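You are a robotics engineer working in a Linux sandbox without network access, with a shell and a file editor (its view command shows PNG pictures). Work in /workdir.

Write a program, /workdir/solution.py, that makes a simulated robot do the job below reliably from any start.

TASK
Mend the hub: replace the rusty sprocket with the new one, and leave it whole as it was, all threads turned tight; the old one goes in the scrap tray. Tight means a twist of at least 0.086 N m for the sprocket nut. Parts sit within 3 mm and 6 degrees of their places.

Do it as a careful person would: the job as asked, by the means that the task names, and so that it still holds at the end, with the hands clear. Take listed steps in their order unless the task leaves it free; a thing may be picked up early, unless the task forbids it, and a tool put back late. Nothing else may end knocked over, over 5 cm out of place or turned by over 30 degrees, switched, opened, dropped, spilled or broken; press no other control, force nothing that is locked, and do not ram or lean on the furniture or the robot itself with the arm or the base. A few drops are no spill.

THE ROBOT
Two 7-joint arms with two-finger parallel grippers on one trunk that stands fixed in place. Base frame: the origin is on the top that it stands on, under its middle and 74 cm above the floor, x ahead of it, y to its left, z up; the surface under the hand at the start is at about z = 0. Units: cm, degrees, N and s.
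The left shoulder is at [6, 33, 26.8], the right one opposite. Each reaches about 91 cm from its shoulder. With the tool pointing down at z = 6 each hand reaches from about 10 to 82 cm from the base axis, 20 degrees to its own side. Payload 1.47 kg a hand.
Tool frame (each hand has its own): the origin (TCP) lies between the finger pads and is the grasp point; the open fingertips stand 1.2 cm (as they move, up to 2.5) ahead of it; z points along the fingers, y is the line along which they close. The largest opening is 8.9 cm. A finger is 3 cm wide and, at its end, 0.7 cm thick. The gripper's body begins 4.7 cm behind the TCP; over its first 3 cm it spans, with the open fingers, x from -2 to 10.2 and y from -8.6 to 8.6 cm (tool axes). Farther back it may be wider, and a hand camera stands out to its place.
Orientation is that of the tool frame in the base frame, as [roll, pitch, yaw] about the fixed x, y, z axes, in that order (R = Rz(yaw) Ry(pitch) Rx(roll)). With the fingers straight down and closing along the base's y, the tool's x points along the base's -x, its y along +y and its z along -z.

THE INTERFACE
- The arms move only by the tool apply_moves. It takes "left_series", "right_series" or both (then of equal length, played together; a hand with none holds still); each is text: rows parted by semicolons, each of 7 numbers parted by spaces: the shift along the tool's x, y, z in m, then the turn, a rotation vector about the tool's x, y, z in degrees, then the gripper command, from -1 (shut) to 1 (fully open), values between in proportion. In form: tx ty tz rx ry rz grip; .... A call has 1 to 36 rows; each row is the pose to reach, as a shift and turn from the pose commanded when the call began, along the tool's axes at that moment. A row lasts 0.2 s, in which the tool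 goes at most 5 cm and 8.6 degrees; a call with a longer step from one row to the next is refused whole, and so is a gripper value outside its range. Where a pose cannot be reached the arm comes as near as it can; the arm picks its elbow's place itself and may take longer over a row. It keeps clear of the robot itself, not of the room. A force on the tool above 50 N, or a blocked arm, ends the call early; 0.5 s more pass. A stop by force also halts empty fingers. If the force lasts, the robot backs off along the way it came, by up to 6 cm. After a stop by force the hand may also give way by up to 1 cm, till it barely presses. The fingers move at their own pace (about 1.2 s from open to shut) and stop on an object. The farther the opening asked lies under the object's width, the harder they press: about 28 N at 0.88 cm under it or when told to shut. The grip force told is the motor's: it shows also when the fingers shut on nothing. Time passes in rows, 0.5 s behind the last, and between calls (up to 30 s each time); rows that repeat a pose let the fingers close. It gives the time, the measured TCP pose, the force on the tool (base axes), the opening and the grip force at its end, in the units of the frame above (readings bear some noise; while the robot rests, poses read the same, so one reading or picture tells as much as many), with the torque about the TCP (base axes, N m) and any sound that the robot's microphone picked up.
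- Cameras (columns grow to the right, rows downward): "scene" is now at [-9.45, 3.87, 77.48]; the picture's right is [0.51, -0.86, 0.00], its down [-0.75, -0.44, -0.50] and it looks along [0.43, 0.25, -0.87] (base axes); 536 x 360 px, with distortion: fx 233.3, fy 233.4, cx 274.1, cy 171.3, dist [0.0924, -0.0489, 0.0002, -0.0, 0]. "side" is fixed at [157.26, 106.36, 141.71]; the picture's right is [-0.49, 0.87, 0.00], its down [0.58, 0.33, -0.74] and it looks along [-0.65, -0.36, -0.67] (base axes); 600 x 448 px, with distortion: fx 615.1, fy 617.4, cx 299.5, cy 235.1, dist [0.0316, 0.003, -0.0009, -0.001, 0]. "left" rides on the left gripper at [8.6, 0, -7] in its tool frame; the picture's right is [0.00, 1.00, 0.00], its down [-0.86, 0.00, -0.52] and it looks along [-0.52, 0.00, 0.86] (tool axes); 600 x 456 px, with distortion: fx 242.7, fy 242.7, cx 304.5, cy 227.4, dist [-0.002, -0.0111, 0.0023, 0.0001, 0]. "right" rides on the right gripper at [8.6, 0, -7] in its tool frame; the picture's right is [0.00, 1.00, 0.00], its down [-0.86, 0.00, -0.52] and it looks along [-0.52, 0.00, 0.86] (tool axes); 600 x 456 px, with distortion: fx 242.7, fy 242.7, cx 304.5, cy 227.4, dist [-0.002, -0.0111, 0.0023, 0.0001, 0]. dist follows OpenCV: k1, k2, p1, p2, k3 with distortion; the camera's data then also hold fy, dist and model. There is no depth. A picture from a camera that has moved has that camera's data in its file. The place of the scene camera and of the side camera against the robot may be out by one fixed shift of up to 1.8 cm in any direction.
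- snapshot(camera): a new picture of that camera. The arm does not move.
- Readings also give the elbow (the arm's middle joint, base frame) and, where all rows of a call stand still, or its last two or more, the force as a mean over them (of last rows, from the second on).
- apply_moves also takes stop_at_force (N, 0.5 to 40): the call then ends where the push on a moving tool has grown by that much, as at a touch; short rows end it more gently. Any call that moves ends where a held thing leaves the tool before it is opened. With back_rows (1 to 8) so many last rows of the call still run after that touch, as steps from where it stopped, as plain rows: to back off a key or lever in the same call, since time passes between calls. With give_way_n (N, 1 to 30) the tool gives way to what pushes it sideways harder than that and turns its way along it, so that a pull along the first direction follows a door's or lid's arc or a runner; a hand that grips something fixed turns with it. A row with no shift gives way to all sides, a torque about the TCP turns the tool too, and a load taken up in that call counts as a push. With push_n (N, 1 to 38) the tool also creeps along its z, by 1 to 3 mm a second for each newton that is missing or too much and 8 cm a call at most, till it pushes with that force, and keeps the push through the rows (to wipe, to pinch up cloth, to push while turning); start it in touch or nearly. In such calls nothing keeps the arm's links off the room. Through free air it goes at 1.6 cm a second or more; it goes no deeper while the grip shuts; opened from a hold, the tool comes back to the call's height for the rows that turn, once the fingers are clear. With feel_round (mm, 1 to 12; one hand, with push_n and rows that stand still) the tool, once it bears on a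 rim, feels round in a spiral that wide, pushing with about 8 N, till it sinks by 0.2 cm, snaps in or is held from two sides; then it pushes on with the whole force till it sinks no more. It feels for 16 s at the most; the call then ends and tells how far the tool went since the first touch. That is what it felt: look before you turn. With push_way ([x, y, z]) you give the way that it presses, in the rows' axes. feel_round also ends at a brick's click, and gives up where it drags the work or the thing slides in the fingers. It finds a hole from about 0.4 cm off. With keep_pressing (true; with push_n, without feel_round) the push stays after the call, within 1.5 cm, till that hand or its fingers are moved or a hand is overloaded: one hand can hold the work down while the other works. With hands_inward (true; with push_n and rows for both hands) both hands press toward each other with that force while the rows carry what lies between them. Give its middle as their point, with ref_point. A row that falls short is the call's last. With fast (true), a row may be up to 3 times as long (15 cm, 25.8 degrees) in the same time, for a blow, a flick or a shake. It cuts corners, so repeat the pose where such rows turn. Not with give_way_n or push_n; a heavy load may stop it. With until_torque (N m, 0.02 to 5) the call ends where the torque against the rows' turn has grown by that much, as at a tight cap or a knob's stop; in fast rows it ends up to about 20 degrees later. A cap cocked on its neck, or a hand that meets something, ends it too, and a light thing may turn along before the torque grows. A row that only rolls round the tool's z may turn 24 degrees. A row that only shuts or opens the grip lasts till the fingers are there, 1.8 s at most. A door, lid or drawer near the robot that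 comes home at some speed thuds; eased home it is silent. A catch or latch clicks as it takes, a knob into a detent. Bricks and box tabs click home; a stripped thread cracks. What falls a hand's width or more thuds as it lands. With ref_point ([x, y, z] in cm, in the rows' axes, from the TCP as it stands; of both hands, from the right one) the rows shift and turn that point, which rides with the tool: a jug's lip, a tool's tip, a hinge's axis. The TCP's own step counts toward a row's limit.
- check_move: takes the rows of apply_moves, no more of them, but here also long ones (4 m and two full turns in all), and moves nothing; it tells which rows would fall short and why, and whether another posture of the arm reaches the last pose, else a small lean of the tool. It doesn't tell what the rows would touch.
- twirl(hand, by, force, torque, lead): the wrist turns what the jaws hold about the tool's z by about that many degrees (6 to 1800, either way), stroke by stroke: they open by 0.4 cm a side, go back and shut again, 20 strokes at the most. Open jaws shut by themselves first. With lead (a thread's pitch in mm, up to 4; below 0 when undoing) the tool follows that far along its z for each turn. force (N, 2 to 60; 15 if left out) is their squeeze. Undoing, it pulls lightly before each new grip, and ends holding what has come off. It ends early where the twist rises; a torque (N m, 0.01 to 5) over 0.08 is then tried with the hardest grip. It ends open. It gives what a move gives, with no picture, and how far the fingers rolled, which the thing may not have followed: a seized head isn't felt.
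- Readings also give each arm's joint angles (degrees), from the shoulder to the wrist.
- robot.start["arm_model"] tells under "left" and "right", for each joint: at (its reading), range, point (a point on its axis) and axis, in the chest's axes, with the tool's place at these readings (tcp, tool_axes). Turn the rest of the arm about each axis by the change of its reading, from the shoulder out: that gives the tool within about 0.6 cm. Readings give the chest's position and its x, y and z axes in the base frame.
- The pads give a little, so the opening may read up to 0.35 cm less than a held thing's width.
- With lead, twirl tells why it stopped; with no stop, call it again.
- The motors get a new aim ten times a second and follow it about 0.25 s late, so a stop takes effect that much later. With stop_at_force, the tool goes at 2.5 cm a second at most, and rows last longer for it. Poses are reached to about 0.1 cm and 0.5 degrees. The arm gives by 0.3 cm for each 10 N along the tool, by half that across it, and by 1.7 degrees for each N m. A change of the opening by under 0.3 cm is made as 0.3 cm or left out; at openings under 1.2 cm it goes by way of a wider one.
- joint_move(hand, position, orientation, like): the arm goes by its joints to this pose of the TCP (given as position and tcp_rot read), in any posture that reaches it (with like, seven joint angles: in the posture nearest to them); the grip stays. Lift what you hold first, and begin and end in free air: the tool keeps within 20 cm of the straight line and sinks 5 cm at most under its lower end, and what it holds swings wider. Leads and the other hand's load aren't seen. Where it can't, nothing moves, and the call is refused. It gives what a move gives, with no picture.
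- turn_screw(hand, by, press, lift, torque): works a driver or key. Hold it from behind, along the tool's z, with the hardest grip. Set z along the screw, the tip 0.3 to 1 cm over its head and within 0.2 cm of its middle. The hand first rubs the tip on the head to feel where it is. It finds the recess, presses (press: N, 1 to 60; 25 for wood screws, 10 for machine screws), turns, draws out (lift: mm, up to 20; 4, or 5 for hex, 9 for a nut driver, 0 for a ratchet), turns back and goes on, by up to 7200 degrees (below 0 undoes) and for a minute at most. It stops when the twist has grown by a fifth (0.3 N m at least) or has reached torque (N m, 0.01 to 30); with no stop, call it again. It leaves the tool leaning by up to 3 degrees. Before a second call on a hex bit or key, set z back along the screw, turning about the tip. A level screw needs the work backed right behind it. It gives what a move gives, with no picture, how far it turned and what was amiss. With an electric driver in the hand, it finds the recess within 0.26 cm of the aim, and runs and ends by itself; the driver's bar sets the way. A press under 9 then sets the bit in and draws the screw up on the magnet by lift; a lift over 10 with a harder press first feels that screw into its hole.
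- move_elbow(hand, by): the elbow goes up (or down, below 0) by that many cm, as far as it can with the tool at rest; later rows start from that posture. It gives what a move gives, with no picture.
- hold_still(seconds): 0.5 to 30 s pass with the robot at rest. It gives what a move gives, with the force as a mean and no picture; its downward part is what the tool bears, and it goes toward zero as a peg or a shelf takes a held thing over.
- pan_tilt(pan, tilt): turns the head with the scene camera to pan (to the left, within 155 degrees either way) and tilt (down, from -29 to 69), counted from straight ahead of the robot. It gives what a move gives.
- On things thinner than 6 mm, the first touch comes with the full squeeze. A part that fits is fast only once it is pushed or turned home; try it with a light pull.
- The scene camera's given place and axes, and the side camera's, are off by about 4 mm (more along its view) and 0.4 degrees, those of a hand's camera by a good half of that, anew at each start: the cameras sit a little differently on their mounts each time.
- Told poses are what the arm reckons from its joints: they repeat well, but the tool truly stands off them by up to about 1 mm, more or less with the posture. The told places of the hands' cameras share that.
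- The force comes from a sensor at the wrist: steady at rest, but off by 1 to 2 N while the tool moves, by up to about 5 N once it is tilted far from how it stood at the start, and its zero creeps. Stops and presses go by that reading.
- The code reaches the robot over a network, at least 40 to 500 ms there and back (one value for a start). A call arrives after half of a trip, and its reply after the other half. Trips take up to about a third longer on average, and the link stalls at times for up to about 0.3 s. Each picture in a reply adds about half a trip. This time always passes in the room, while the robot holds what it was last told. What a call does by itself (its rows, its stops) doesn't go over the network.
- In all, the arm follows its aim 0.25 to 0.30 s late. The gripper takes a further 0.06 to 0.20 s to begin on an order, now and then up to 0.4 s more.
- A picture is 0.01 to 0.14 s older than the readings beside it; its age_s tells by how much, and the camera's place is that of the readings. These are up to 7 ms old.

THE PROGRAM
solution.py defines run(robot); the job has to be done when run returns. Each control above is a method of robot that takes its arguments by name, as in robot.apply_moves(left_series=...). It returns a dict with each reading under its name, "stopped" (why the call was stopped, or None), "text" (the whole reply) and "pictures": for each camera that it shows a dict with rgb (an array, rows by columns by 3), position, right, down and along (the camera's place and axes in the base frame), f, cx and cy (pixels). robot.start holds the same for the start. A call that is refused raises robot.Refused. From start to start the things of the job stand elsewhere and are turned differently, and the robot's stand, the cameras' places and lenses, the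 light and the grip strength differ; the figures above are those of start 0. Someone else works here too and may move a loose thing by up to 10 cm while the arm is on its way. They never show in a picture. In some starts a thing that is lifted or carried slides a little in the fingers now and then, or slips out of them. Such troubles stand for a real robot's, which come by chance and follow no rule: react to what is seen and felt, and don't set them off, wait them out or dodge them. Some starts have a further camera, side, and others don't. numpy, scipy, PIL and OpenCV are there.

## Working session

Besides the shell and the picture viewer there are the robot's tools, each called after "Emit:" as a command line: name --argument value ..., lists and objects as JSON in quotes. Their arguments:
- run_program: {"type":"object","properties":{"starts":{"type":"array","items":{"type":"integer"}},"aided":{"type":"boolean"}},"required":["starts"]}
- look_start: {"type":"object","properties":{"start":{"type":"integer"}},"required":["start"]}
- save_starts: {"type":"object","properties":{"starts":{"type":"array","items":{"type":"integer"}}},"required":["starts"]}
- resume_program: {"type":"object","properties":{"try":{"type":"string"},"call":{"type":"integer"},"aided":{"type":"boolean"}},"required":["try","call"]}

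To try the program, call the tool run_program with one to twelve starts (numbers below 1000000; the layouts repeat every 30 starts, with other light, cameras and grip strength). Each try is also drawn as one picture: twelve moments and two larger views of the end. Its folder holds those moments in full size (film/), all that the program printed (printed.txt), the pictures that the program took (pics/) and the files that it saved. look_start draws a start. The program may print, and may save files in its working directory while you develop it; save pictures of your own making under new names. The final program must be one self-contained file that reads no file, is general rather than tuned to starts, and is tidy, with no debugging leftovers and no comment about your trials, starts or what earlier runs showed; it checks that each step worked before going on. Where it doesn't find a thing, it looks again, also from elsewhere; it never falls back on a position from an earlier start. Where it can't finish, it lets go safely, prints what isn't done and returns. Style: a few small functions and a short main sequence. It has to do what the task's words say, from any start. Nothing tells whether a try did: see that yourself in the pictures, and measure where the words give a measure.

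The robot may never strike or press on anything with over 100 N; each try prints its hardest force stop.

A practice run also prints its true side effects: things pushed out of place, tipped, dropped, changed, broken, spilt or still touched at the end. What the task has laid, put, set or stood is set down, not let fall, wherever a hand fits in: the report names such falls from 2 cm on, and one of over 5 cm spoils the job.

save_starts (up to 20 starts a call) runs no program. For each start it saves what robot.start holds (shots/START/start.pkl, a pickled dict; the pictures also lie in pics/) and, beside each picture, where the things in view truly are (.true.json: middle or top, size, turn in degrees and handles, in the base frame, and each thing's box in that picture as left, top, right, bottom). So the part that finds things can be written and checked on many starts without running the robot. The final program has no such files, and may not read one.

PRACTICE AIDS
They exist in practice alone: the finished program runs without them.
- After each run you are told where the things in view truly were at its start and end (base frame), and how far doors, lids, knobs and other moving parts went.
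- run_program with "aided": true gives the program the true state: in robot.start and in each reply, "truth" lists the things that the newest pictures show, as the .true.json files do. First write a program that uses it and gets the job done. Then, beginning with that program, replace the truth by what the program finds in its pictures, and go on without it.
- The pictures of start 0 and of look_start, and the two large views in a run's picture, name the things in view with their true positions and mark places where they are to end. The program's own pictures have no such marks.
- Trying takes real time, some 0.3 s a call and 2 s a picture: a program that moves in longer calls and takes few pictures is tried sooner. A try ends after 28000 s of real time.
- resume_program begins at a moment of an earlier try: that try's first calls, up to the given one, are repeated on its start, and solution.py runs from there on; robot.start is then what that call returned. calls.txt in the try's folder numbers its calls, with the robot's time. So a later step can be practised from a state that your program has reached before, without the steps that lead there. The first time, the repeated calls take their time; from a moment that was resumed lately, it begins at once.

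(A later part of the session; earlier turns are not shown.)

```bash
cd /workdir && ls && wc -l solution.py p_see.py p_act.py dbg.py && cat p_see.py
```

```text
act.py
act_v1.py
act_v2.py
act_v3.py
act_v4.py
an1.py
base.py
build.py
cols.pkl
dbg.py
ed.py
ex1.py
ex10.py
ex11.py
ex12.py
ex13.py
ex14.py
ex15.py
ex16.py
ex17.py
ex18.py
ex19.py
ex2.py
ex20.py
ex3.py
ex4.py
ex5.py
ex6.py
ex7.py
ex8.py
ex9.py
k1.py
lay.py
ld.py
map1.py
mk.py
mont.py
o.png
old_build.py
p1.py
p_act.py
p_see.py
pics
runs
see.py
see_v1.py
see_v2.py
see_v3.py
see_v4.py
shots
sm.sh
sm2.sh
solution.py
start0
t1.py
t10.py
t11.py
t2.py
t20.py
t21.py
t22.py
t23.py
t24.py
t25.py
t3.py
t4.py
t5.py
t6.py
t7.py
t8.py
t9.py
v1.py
v2.py
v3.py
v4.py
v5.py
vis.py
  1199 solution.py
   317 p_see.py
   826 p_act.py
    56 dbg.py
  2398 total
"""Replaces the rusty sprocket on the hub with the new one.

The hand on the hub's side does all the work, guided by its own camera and by touch. It undoes the four nuts and
stands them on the bench, lays the rusty sprocket in the scrap tray, sets the new one on the studs, and runs the nuts
down and tightens them. Whatever slips from the fingers or has been moved is looked for and taken up again.

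Lengths are in cm, angles in degrees, forces in N and torques in N m.
"""
import contextlib
import itertools

import cv2
import numpy as np
from scipy.optimize import least_squares
from scipy.spatial.transform import Rotation

# The parts: a sprocket's thickness and radii, heights over the bench, the nuts and their thread.
PLATE, BORE, WINDOW_IN, WINDOW_OUT, SPOKE, STUD_CIRCLE, HOLE = 0.7, 2.93, 3.66, 5.99, 1.28, 4.5, 0.45
HUB_TOP, STUD_TOP, THREAD_START, REST_TOP, TRAY_FLOOR, TRAY_HALF = 9.5, 10.7, 10.3, 2.3, 0.4, 10.5
NUT_HEIGHT, FLATS, LEAD, TIGHT = 1.0, 1.27, 0.125, 0.086
TEAL = np.array([0.73, 1.0, 0.98])

# The hand: its openings, and heights of the TCP over the bench, a held sprocket's top and a held nut's foot.
OPEN, ROUND_SPROCKET, WIDE, ROUND_NUT, SHUT = 8.88, 8.3, 3.4, 2.3, 0.0
OVER_RIM, TRAVEL, LOOKOUT, SURVEY = 6.4, 16.0, 18.5, 35.0
OVER_SPROCKET, OVER_NUT = 1.1, 2.8
STROKE, STEEPEST, TIPPING = 240, 39, (-15, 48)  # a turn of a nut, the most lean, the pitches that tip a nut over
WRIST, FOLDED = 26.0, 21.6  # from the TCP back to the wrist, and the least reach from the shoulder to there
STIFFNESS = 70.0  # N for each cm that the tool is pushed aside

# Outlines of the fingers, of the upright hand and of the leaning hand, in the tool frame.
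FINGERS = np.array([(x, y, 0) for x in (-1.5, -0.5, 0.5, 1.5) for y in (-1.5, 1.5, -2.2, 2.2)])
BODY = np.array([(10.5, 3, 0), (10.5, -3, 0), (5, 7, 0), (5, -7, 0), (-2.5, 7, 0), (-2.5, -7, 0), (-3, 0, 0)])
LEANING = np.vstack([BODY, (-10, 6, 0), (-10, -6, 0), (-18, 0, 0)])

UP, FLIP = np.array([0.0, 0.0, 1.0]), np.diag([-1.0, 1.0, -1.0])


# Geometry

def turn(vector):
    return Rotation.from_rotvec(vector, degrees=True).as_matrix()


def spin(yaw):
    return turn(yaw * UP)


def heading(angle):
    radians = np.radians(angle)
    return np.stack([np.cos(radians), np.sin(radians), 0 * radians], -1)


def bearing(vector):
    return np.degrees(np.arctan2(vector[1], vector[0]))


def wrap(angle, period=360):
    return (angle + period / 2) % period - period / 2


def at(place, z):
    return np.array([place[0], place[1], z], float)


def apart(a, b):
    return np.hypot(a[0] - b[0], a[1] - b[1])


def tilt_of(axes):
    return np.degrees(np.arccos(min(1.0, abs(axes[2, 2]))))


def lean_of(axes):
    """The turn about the level axes that tips the vertical to the z of these axes."""
    return np.degrees(np.cross(UP, axes[:, 2])[:2] / np.sinc(tilt_of(axes) / 180))


def yaw_of(axes):
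    """The turn about the vertical that is left of these axes without their lean."""
    return bearing((turn([*-lean_of(axes), 0]) @ axes)[:, 0])


def lattice(half, scale):
    """A level square of points round the origin, `scale` of them to the cm."""
    steps = np.arange(-round(half * scale), round(half * scale) + 1) / scale
    return np.stack([*np.meshgrid(steps, steps), np.zeros((len(steps),) * 2)], -1)


# Seeing

def ramp(value, low, high):
    return np.clip((value - low) / (high - low), 0, 1)


def sample(image, uv):
    uv = np.clip(uv, -9, 2000).astype(np.float32)
    return cv2.remap(image, uv[..., 0], uv[..., 1], cv2.INTER_LINEAR)


def total(image, kernel):
    return cv2.filter2D(image, -1, np.float32(kernel), borderType=cv2.BORDER_CONSTANT)


def best_of(results):
    return max(results, key=lambda result: result[0])


def summits(score, least):
    """The indices of the local maxima over this score, the highest first."""
    rows, columns = np.nonzero((score == cv2.dilate(score, np.ones((13, 13)))) & (score > least))
    return sorted(zip(rows, columns), key=lambda index: -score[index])


def white_balanced(rgb):
    """The picture without its colour cast, going by the teal of the bench."""
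    tint = (rgb[..., 1] - rgb[..., 0]) / (rgb.sum(-1) + 60)
    teal = np.median(rgb[tint >= np.percentile(tint, 90)], 0)
    return rgb * np.float32(TEAL * teal[1] / teal)


class View:
    """A picture, its camera, and the pixels that the hand does not cover."""

    def __init__(self, picture, mount_error=np.zeros(6)):
        self.picture = picture
        self.rgb = white_balanced(cv2.GaussianBlur(picture['rgb'].astype(np.float32), (0, 0), 0.5))
        red, green, blue = np.moveaxis(self.rgb, -1, 0)
        self.light = red + green + blue + 20
        self.warmth, tint = (red - blue) / self.light, (green - red) / self.light
        self.redness = (red - green) / np.maximum(red - blue, 1)
        teal = tint > 0.4 * np.percentile(tint, 92)
        self.bench = ramp(tint / np.median(tint[teal]), 0.35, 0.65)
        self.dark = ramp(self.light / np.median(self.light[teal]), 1.1, 0.9) * ramp(self.warmth, 0.17, 0.12)
        self.shade = np.log(self.rgb.min(-1) + 10)
        self.clear = np.ones_like(red)
        self.mount(mount_error)

    def mount(self, error):
        """Puts the camera where it is said to be, but for this shift and turn."""
        axes = np.array([self.picture[key] for key in ('right', 'down', 'along')]).T
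        self.place = self.picture['position'] + axes @ error[:3]
        self.axes = axes @ turn(error[3:])

    def project(self, points):
        lens = self.picture
        k1, k2, p1, p2, k3 = lens['dist']
        local = (points - self.place) @ self.axes
        x, y = np.moveaxis(local[..., :2] / np.maximum(local[..., 2:], 1e-3), -1, 0)
        r2 = np.minimum(x * x + y * y, 2.5)
        gain = 1 + r2 * (k1 + r2 * (k2 + r2 * k3))
        return np.stack([lens['cx'] + lens['f'] * (x * gain + 2 * p1 * x * y + p2 * (r2 + 2 * x * x)),
                         lens['cy'] + lens['fy'] * (y * gain + 2 * p2 * x * y + p1 * (r2 + 2 * y * y))], -1)

    def cover(self, points):
        cv2.fillConvexPoly(self.clear, cv2.convexHull(self.project(points).astype(np.int32)), 0)

    def cover_gripper(self, place, axes, gap):
        tip = np.sqrt(5.5 ** 2 - (gap / 2 - 0.9) ** 2) - 3.3
        finger = [(gap / 2 - 0.1, tip), (gap / 2 + 0.9, tip)]
        knuckle = [(gap / 2 - 0.1, tip - 4), (gap / 2 + 1.8, tip - 4)]
        root = [(1 + gap / 4, -4.7), (5.5 + 0.35 * gap, -4.7)]
        for side, part in itertools.product((-1, 1), (finger + knuckle, knuckle + root)):
            self.cover(place + np.array([(x, side * y, z) for y, z in part for x in (-1.6, 1.6)]) @ axes.T)
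        self.cover(place + np.array([(x, y, -4.5) for x in (-1.5, 6) for y in (-9, 9)]) @ axes.T)

    def metal(self, rusty):
        """How well each pixel's colour fits the rusty sprocket, or else the gold one."""
        hue = ramp(abs(self.redness - 0.68), 0.3, 0.2) if rusty else ramp(self.redness, 0.47, 0.37)
        return hue * ramp(self.warmth, 0.05, 0.2)

    def match(self, image, points, patterns, support, least_seen):
        """Where on a lattice the image is most like one of the patterns, given by yaw: score, place and yaw."""
        def mean(kernel):
            count = total(seen, kernel)
            return np.where(count > least_seen * kernel.sum(), total(values, kernel) / (count + 1e-3), np.nan)

        uv = self.project(points)
        seen = np.float32(sample(self.clear, uv) > 0.99)
        values = sample(image, uv) * seen
        scores = np.nan_to_num([mean(shape * support) - mean((1 - shape) * support) for shape in patterns.values()])
        best = np.unravel_index(scores.argmax(), scores.shape)
        return scores[best], points[best[1:]], list(patterns)[best[0]]


def sprocket_pattern(points):
    r = np.linalg.norm(points, axis=-1)
    from_spoke = abs(abs(points[..., 0]) - abs(points[..., 1])) / np.sqrt(2)
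    window = np.minimum(np.minimum(r - WINDOW_IN, WINDOW_OUT - r), from_spoke - SPOKE)
    return ramp(np.minimum(np.minimum(r - BORE, 7.2 - r), -window), -0.15, 0.15)


def spot_sprocket(view, rusty, near, half, lean=(0, 0)):
    """The likeliest sprocket of this kind whose top lies in the plane through `near`: score, place and axes."""
    plane, local = turn([*lean, 0]), lattice(8, 3)
    points, disc = near + lattice(half + 8, 3) @ plane.T, np.linalg.norm(local, axis=-1) < 8
    patterns = {yaw: sprocket_pattern(local @ spin(yaw)) for yaw in range(0, 90, 6)}
    score, place, yaw = view.match(view.metal(rusty), points, patterns, disc, 0.4)
    return score, place, plane @ spin(yaw)


def spot_tray(view, near, half, least_seen=0.7):
    """The likeliest dark square of the tray's size with bench around it: score and place."""
    points, local = at(near, 2.5) + lattice(half + 14, 2), lattice(17, 2)
    squares = {yaw: ramp(abs(local @ spin(yaw)).max(-1), TRAY_HALF + 0.5, TRAY_HALF) for yaw in range(0, 90, 5)}
    image = (view.dark * (1 - view.bench) - view.bench) / 2
    return view.match(image, points, squares, np.linalg.norm(local, axis=-1) < 16, least_seen)[:2]


def spot_nut_face(view, near, half):
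    """An upright nut's light top round its dark hole, as high as `near`: score, place and the bearing of a flat."""
    def beside(offset):
        return np.roll(plan, np.round(-40 * offset[1::-1]).astype(int), (0, 1))

    points, angles = near + lattice(half + 0.5, 40), np.arange(0, 360, 5)
    plan = sample(view.shade, view.project(points))
    score = np.mean([np.tanh(2.5 * (beside(0.5 * way) - beside(0.3 * way))) for way in heading(angles[::3])], 0)
    score = cv2.GaussianBlur(score, (0, 0), 1.6) * np.pad(np.ones(np.subtract(score.shape, 40)), 20)
    best = np.unravel_index(score.argmax(), score.shape)
    outline = sample(view.shade, view.project(points[best] + 0.64 * heading(angles))[None])[0]
    return score[best], points[best], bearing(outline @ heading(6 * angles)) / 6 + 30


def spot_specks(view, near, half):
    """Grey, nut-sized things that lie on the bare bench, the nearest first."""
    def share(image, area):
        return total(sample(np.float32(image), view.project(points)), area / area.sum())

    points, r = at(near, 0.5) + lattice(half + 2, 5), np.linalg.norm(lattice(2.2, 5), axis=-1)
    disc, ring = r < 0.9, abs(r - 1.8) < 0.4
    alone = (share(view.bench * view.clear, ring) > 0.82) & (share(view.warmth > 0.1, r < 1.3) < 0.08)
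    score = share(view.bench, ring) - share(view.bench, disc)
    specks = [points[index] for index in summits(score * alone * share(view.clear, disc), 0.2)]
    return sorted(specks, key=lambda speck: apart(speck, near))


def grey_change(view, before):
    """Where a view shows a small grey thing that an earlier one from the same pose does not."""
    marks = view.place + (lattice(10, 0.2).reshape(-1, 3) + 40 * UP) @ view.axes.T
    warp = cv2.findHomography(before.project(marks), view.project(marks))[0]
    old = cv2.warpPerspective(before.rgb, warp, view.light.shape[::-1], borderMode=cv2.BORDER_REPLICATE)
    change = np.maximum(view.rgb - cv2.dilate(old, None), cv2.erode(old, None) - view.rgb).max(-1)
    change = ramp(change / view.light, 0.02, 0.08) * (view.warmth < 0.1) * (1 - view.bench) * view.clear
    return cv2.GaussianBlur(change, (0, 0), 3) - 1.5 * cv2.GaussianBlur(change, (0, 0), 12)


def spot_changes(views, earlier, hub):
    """Nut-sized things on or around the hub that have come since the earlier views, the plainest first."""
    offsets = lattice(30, 5)
    ground = np.where(np.linalg.norm(offsets, axis=-1, keepdims=True) < 7.5, HUB_TOP - 1, 0) * UP
    layers = np.array([at(hub, z) + offsets + ground for z in np.arange(0.5, 3.1, 0.5)])
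    seen = [[sample(change, view.project(layer)) for layer in layers]
            for view, change in zip(views, map(grey_change, views, earlier))]
    scores = np.sort(seen, 0)[-3:-1].mean(0)
    return [layers[scores.argmax(0)[index]][index] for index in summits(scores.max(0), 0.15)]


def sprocket_edges(holes):
    """Points on the top edges of the bore, the windows and the stud holes, and their normals out of the metal."""
    parts = [(BORE * heading(np.arange(0, 360, 6)), -heading(np.arange(0, 360, 6)))]
    for middle in range(0, 360, 90):
        inner, outer = heading(middle + np.linspace(-16, 16, 9)), heading(middle + np.linspace(-24, 24, 17))
        parts += [(WINDOW_IN * inner, inner), (WINDOW_OUT * outer, -outer)]
        if holes:
            around = heading(np.arange(0, 360, 24))
            parts.append((STUD_CIRCLE * heading(middle + 45) + HOLE * around, -around))
        for side in (-45, 45):
            normal = np.tile(heading(middle - side), (8, 1))
            parts.append((np.outer(np.linspace(3.9, 5.1, 8), heading(middle + side)) + SPOKE * normal, normal))
    return [np.vstack(column) for column in zip(*parts)]


def find_edges(view, rusty, points, tangents, reach):
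    """Where the warm colour falls off near each edge point: pixel, direction across the edge, and whether found."""
    uv = view.project(points)
    across = (view.project(points + 0.01 * tangents) - uv)[:, ::-1] * [1, -1]
    across /= -np.linalg.norm(across, axis=1, keepdims=True)
    steps = np.arange(-reach, reach + 0.1, 0.25)
    line, lag = uv[:, None] + steps[:, None] * across[:, None], 0.7 * across[:, None]
    drop = (sample(view.rgb, line - lag) - sample(view.rgb, line + lag)) @ [1, 0, -1 if rusty else -0.6]
    best = np.argmax(drop * np.exp(-0.5 * (steps / reach) ** 2), 1)[:, None]
    height = np.take_along_axis(drop, best, 1)
    weight = np.maximum(drop - 0.7 * height, 0) * (abs(steps - steps[best]) < 1.6)
    found = (height[:, 0] > 5) & (sample(view.clear, uv[None])[0] > 0.99)
    return uv + (weight @ steps / (weight.sum(1) + 1e-9))[:, None] * across, across, found


def fit_sprocket(views, rusty, place, axes, calibrate=False):
    """Fits a sprocket's top to the views: share of its edges matched, place, axes and the camera's mount error.

    The unknowns are the sprocket's shift and turn, a bias of the edges and, in calibrating, the mount error.
    """
    def pose(x):
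        if calibrate:
            for view in views:
                view.mount(x[7:])
        return place + x[:3], turn(x[3:6]) @ axes

    def misses(x):
        centre, frame = pose(x)
        return np.hstack([((view.project(centre + points @ frame.T) - uv) * across).sum(1)[found] - x[6]
                          for view, (uv, across, found) in zip(views, edges)])

    def cost(x, scale):
        miss = misses(x) / scale
        return np.hstack([scale * np.sign(miss) * np.sqrt(np.log1p(miss ** 2)), x / spread])

    points, normals = sprocket_edges(holes=not calibrate)
    spread = np.array([1, 1, 0.02, 0.1, 0.1, 8, 0.5, *[0.4] * 3, *[0.5] * 3] if calibrate else [1, 1, 1, 8, 8, 8, 0.5])
    x, tangents = np.zeros(len(spread)), np.cross(UP, normals)
    for reach in (8, 8, 6, 4, 3, 2.5, 2.5):
        centre, frame = pose(x)
        edges = [find_edges(view, rusty, centre + points @ frame.T, tangents @ frame.T, reach) for view in views]
        x = least_squares(cost, x, x_scale=np.minimum(spread, 1), args=(reach / 6,), ftol=1e-4, max_nfev=15).x
    centre, frame = pose(x)
    in_sight = sum(sample(view.clear, view.project(centre + points @ frame.T)[None]).sum() for view in views)
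    return np.sum(abs(misses(x)) < 0.8) / max(in_sight, len(views) * len(points) / 2), centre, frame, x[7:]
```

```bash
cd /workdir && sed -n 1,330p p_act.py
```

```text
# Moving

class Setback(Exception):
    """A step that went wrong."""


class Slip(Setback):
    """The held thing has left the fingers."""


def insist(step, *arguments, tries=6):
    """Does a step that begins by taking stock, again if it goes wrong."""
    for _ in range(tries - 1):
        try:
            return step(*arguments)
        except Setback as setback:
            print(f'Once more, as {setback}.')
            dbg_setback(step.__self__.hand, step.__name__, setback)  #D
    return step(*arguments)


def tool_axes(pose):
    return turn([pose[4], pose[5], 0]) @ spin(pose[3]) @ FLIP


def pitch_lean(yaw, pitch):
    """The lean of a hand that is pitched about its closing line, camera up."""
    return pitch * heading(yaw + 90)[:2]


def pitched(place, yaw, pitch):
    """The pitched pose that has the fingertips at the place."""
    pose = np.array([*place, yaw, *pitch_lean(yaw, pitch), WIDE])
    pose[:3] -= tool_axes(pose) @ [-0.6, 0, 2.1]
    return pose


def path(start, place=None, yaw=None, lean=None, step=3.0, roll=8.0):
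    """The poses along a straight line from the start, at most a step and a roll apart."""
    end = start.copy()
    for part, value in ((slice(0, 3), place), (3, yaw), (slice(4, 6), lean)):
        end[part] = end[part] if value is None else value
    change = end - start
    count = max(np.linalg.norm(change[:3]) / step, np.linalg.norm(change[3:6]) / roll, 1)
    return list(np.linspace(start, end, int(np.ceil(count - 1e-6)) + 1)[1:])


class Hand:
    """One arm. Its poses are [x, y, z, yaw, lean about x, lean about y, opening], with the yaw unwrapped."""

    def __init__(self, robot, side):
        self.robot, self.side, self.reading = robot, side, robot.start
        self.shoulder = np.array([6.0, 33.0 if side == 'left' else -33.0, 0.0])
        self.aim = np.array([*self.place, self.easy_yaw(self.place, self.yaw), 0, 0, OPEN])
        self.mount_error = np.zeros(6)
        self.whereabouts = None  # where the part being worked on was last

    def read(self, name):
        return np.array(self.reading[f'{self.side}_{name}'], float)

    @property
    def place(self):
        return self.read('position')

    @property
    def axes(self):
        return Rotation.from_euler('xyz', self.read('tcp_rot'), degrees=True).as_matrix()

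    @property
    def yaw(self):
        return yaw_of(self.axes @ FLIP)

    @property
    def gap(self):
        return float(self.read('finger_gap'))

    @property
    def holding(self):
        return self.aim[6] == SHUT and self.gap > 0.6

    def easy_yaw(self, place, yaw=None, period=360):
        """The yaw at mid-travel of the wrist, or the nearest to it that equals `yaw` up to whole periods."""
        middle = bearing(place - self.shoulder) - 180
        return middle if yaw is None else middle + wrap(yaw - middle, period)

    def series(self, poses):
        origin, axes = self.aim[:3], tool_axes(self.aim)
        rows = [[*(pose[:3] - origin) @ axes / 100,
                 *Rotation.from_matrix(axes.T @ tool_axes(pose)).as_rotvec(degrees=True),
                 2 * pose[6] / OPEN - 1] for pose in poses]
        return {f'{self.side}_series': '; '.join(' '.join(f'{value:.5f}' for value in row) for row in rows)}

    def reaches(self, *poses):
        return 'short' not in self.robot.check_move(**self.series(poses))['text']

    def note_aim(self, poses):
        """Works out at which pose the call that has run through these has left the hand."""
        aim = poses[-1].copy()
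        if self.reading['stopped']:
            way = np.vstack([np.linspace(*pair, 30) for pair in zip([self.aim] + poses, poses)])
            off = np.linalg.norm(way[:, :3] - self.place, axis=1) + abs(wrap(way[:, 3] - self.yaw)) / 10
            aim[:6] = way[off.argmin(), :6]
        dbg_play(self, aim)  #D
        if np.linalg.norm(self.place - aim[:3]) > 0.6:
            aim[:3] = self.place
        if abs(wrap(self.yaw - aim[3])) > 3:
            aim[3] += wrap(self.yaw - aim[3])
        self.aim = aim

    def play(self, poses, **stops):
        """Runs through the poses in one call; tells whether one of the stops asked for has ended it."""
        held, kept_shut = self.holding, all(pose[6] == SHUT for pose in [self.aim] + poses)
        try:
            self.reading = self.robot.apply_moves(**self.series(poses), **stops)
        except self.robot.Refused as refusal:
            raise Setback('a move is refused') from refusal
        self.note_aim(poses)
        stopped = self.reading['stopped']
        if held:
            self.whereabouts = self.place
        if kept_shut and (not self.holding or 'left the tool' in str(stopped)):
            self.grip(WIDE)
            raise Slip('the held part has slipped out')
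        if stopped and not stops:
            raise Setback('the arm has met something')
        return bool(stopped)

    def move(self, place=None, yaw=None, lean=None, step=3.0, roll=8.0, **stops):
        """Goes in a straight line; tells whether one of the stops asked for has ended it."""
        poses = path(self.aim, place, yaw, lean, step, roll)
        poses.append(poses[-1])
        return any(self.play(poses[first:first + 20], **stops) for first in range(0, len(poses), 20))

    def travel(self, place, yaw=None, lean=(0, 0), height=TRAVEL):
        """Goes up, across above the hub's height in stages, and down."""
        yaw = self.easy_yaw(place) if yaw is None else yaw
        if apart(place, self.aim) > 3 or abs(yaw - self.aim[3]) > 35:
            height = max(height, place[2])
            if self.aim[2] < height - 0.7:
                self.move(at(self.aim, height))
            self.straighten()
            for stage in path(self.aim, at(place, height), yaw, lean, step=11, roll=85):
                self.move(stage[:3], stage[3], stage[4:6])
                self.straighten()
        if np.linalg.norm(self.aim[:6] - [*place, yaw, *lean]) > 0.7:
            self.creep(path(self.aim, place, yaw, lean))

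    def straighten(self):
        """Brings the elbow back over the line from the shoulder to the hand if it has swung out."""
        joints, mirror, middle = self.read('joint angles'), np.sign(self.shoulder[1]), self.easy_yaw(self.aim[:3])
        if abs(joints[2]) < 12:
            return
        like = [-mirror * wrap(middle + 180), joints[1], 0, joints[3], 0, joints[5], mirror * (self.aim[3] - middle)]
        orientation = Rotation.from_matrix(tool_axes(self.aim)).as_euler('xyz', degrees=True)
        with contextlib.suppress(self.robot.Refused):
            self.reading = self.robot.joint_move(hand=self.side, position=self.aim[:3].tolist(),
                                                 orientation=orientation.tolist(), like=like)

    def creep(self, poses):
        """Runs through the poses slowly, and backs off if it touches anything."""
        if self.play(poses + poses[-1:], stop_at_force=12):
            self.move(self.aim[:3] + 2 * UP)
            raise Setback('the hand has touched something')

    def arrive(self, place, yaw=None, lean=None):
        """Makes a small move by way of a point above, so that the joints do not stick."""
        poses = path(self.aim, place + 1.5 * UP, yaw, lean)
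        self.creep(poses + path(poses[-1], place, step=0.5))

    def settle(self, goal):
        """Brings the TCP right to the goal."""
        for gain in (1, 0.6, 0.5, 0.5):
            self.arrive(self.aim[:3] + gain * (goal - self.place))
            if apart(goal, self.place) < 0.035 and abs(goal[2] - self.place[2]) < 0.12:
                break
        self.aim[:3] = self.place

    def feel(self, z, force=3.0, step=0.1):
        """Goes straight up or down to z; tells whether something held it back."""
        return self.move(at(self.aim, z), step=step, stop_at_force=force)

    def ease(self, rise):
        """Moves a held sprocket up or down in small steps, yielding sideways; tells how far it got."""
        start = self.place[2]
        for _ in range(round(abs(rise) / 0.15)):
            force = self.read('contact_force')
            if force[2] < -12 if rise > 0 else force[2] > -1.5:
                break
            aside = at(force, 0) / STIFFNESS * (np.hypot(*force[:2]) > 0.8)
            self.move(self.aim[:3] + 0.15 * np.sign(rise) * UP + np.clip(aside, -0.08, 0.08))
        return abs(self.place[2] - start)

    def grip(self, opening):
        self.play([np.append(self.aim[:6], opening)])

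    def regrip(self, place, yaw, opening=ROUND_NUT):
        """Lets go of a nut, rolls to this yaw and takes it again."""
        poses = [np.append(self.aim[:6], opening)]
        poses += path(poses[-1], yaw=yaw, roll=23.5)
        poses += path(poses[-1], place)
        self.play(poses + [np.append(poses[-1][:6], SHUT)])

    def expect_gap(self, least, most, opening):
        """Opens again unless the shut fingers stand as far apart as the part is wide."""
        if not least < self.gap < most:
            log('gap', self.gap)  #D
            self.grip(opening)
            raise Setback('the part is not properly between the fingers')

    def centred(self, place):
        """The place, shifted the way that a nut on its stud pushes the shut fingers."""
        closing = self.axes[:, 1]
        return place + closing * np.clip(0.6 * closing @ self.read('contact_force') / STIFFNESS, -0.05, 0.05)

    def twist(self):
        """The torque about the vertical, as a mean over a few readings at rest."""
        return np.mean([self.robot.hold_still(seconds=0.5)[f'{self.side}_moment'][2] for _ in range(4)])

    def look(self):
        view = View(self.robot.snapshot(camera=self.side)['pictures'][self.side], self.mount_error)
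        view.cover_gripper(self.place, self.axes, self.gap)
        dbg_look(self)  #D
        return view

    def park(self):
        """Goes up out of the other arm's way."""
        outward = heading(bearing(self.aim[:3] - self.shoulder))
        self.move(at(self.aim, 45))
        self.move(at(self.shoulder + 24 * outward, 58))

    def withdraw(self):
        """Sets down whatever is still held, lets go and rises clear."""
        with contextlib.suppress(Setback):
            if self.holding:
                self.feel(1.5, force=5, step=0.3)
                self.grip(min(self.gap + 1, OPEN))
        with contextlib.suppress(Setback):
            self.move(at(self.aim, SURVEY))


# The job

def first_views(robot):
    """The pictures from the start, then scene pictures with the head turned one way after another."""
    for camera in ('scene', 'left', 'right'):
        yield View(robot.start['pictures'][camera])
    for pan in (0, 45, -45):
        robot.pan_tilt(pan=pan, tilt=58)
        yield View(robot.snapshot(camera='scene')['pictures']['scene'])


def find_hub(robot):
    """The rough place of the rusty sprocket and the hand on its side; the other hand is parked."""
    for view in first_views(robot):
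        score, hub, _ = spot_sprocket(view, True, np.array([35.0, 0.0, HUB_TOP]), 50)
        if score > 0.35:
            working, idle = ('left', 'right') if hub[1] > 0 else ('right', 'left')
            Hand(robot, idle).park()
            return hub, Hand(robot, working)
    raise Setback('the hub is not in sight')


def clearance(mask):
    """How far each cell lies inside the mask, or below zero outside it."""
    mask = cv2.medianBlur(np.uint8(mask), 3)
    return cv2.distanceTransform(mask, cv2.DIST_L2, 5) - cv2.distanceTransform(1 - mask, cv2.DIST_L2, 5)


class Bench:
    """Where the things stand and where there is room, as surveyed by the hand's camera."""

    def __init__(self, hand, rough_hub):
        self.hand, self.hub = hand, rough_hub
        views, self.tray, self.rest, axes = self.survey()
        self.hub, self.hub_yaw, hand.mount_error = insist(self.measure_hub, axes, tries=2)
        self.studs = [self.hub + STUD_CIRCLE * heading(self.hub_yaw + angle) for angle in (45, 225, 135, 315)]
        self.corner, self.room, self.nut_spots = self.chart(views)

    def look_round(self, height=SURVEY):
        """Four views from high above the hub."""
        views = []
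        for roll in (135, 45, -45, -135):
            self.hand.travel(at(self.hub, height), self.hand.easy_yaw(self.hub) + roll)
            views.append(self.hand.look())
        return views

    def survey(self):
        """Looks round till all is found; gives the views, the tray, the new sprocket and the rusty one's axes."""
        views = []
        for height in (SURVEY, SURVEY + 9, SURVEY - 7):
            views += self.look_round(height)
            rusty = best_of(spot_sprocket(view, True, self.hub, 6) for view in views)
            new = best_of(spot_sprocket(view, False, at(self.hub, REST_TOP), 45) for view in views)
            tray = best_of(spot_tray(view, self.hub, 45) for view in views)
            log('tray', tray, T('scrap'), 'new', new[:2], T('new sprocket'), 'old', rusty[0])  #D
            if rusty[0] > 0.3 and new[0] > 0.35 and tray[0] > 0.6:
                self.hub = rusty[1]
                return views, tray[1], new[1], rusty[2]
        raise Setback('a sprocket or the scrap tray is not in sight')

    def measure_hub(self, axes):
        """The hub's exact place and yaw together with the camera's mount error, from close views all round."""
        hand, views = self.hand, []
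        for roll, aside, z in zip((-135, -135, -45, 45, 135, 0), (0, 3, -3, 3, -3, 0), (23, *[15.5] * 4, 14.5)):
            yaw = hand.easy_yaw(self.hub) + roll
            hand.move(at(self.hub, z) + aside * heading(yaw + 90), yaw)
            views.append(hand.look())
        share, hub, axes, error = fit_sprocket(views, True, self.hub, axes, calibrate=True)
        log('hub', share, hub, bearing(axes[:, 0]), error, T('rusty'))  #D
        if share < 0.4:
            raise Setback('the hub cannot be measured')
        return hub, bearing(axes[:, 0]), error

    def chart(self, views):
        """A grid's corner, how far each of its cells lies from anything tall, and four bare spots for the nuts."""
        def distance(place):
            return apart(points.T, place).T

        points, spots = at(self.hub, 0) + lattice(55, 1), []
        for view in views:
            view.mount(self.hand.mount_error)
        bare = np.max([sample(view.bench * view.clear, view.project(points)) for view in views], 0) > 0.5
        low = (distance(self.tray) < 16) | (distance(self.rest) < 12) | (distance(self.hub) < 15)
        room = clearance(bare | low & (distance(self.hub) > 8))
        score = (np.minimum(np.minimum(clearance(bare) + 5, room), 14) - distance(self.hub) / 5
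                 - np.maximum(abs(distance(self.hand.shoulder) - 42) - 13, 0) / 2)
        for _ in range(4):
            spots.append(points.reshape(-1, 3)[score.argmax()])
```

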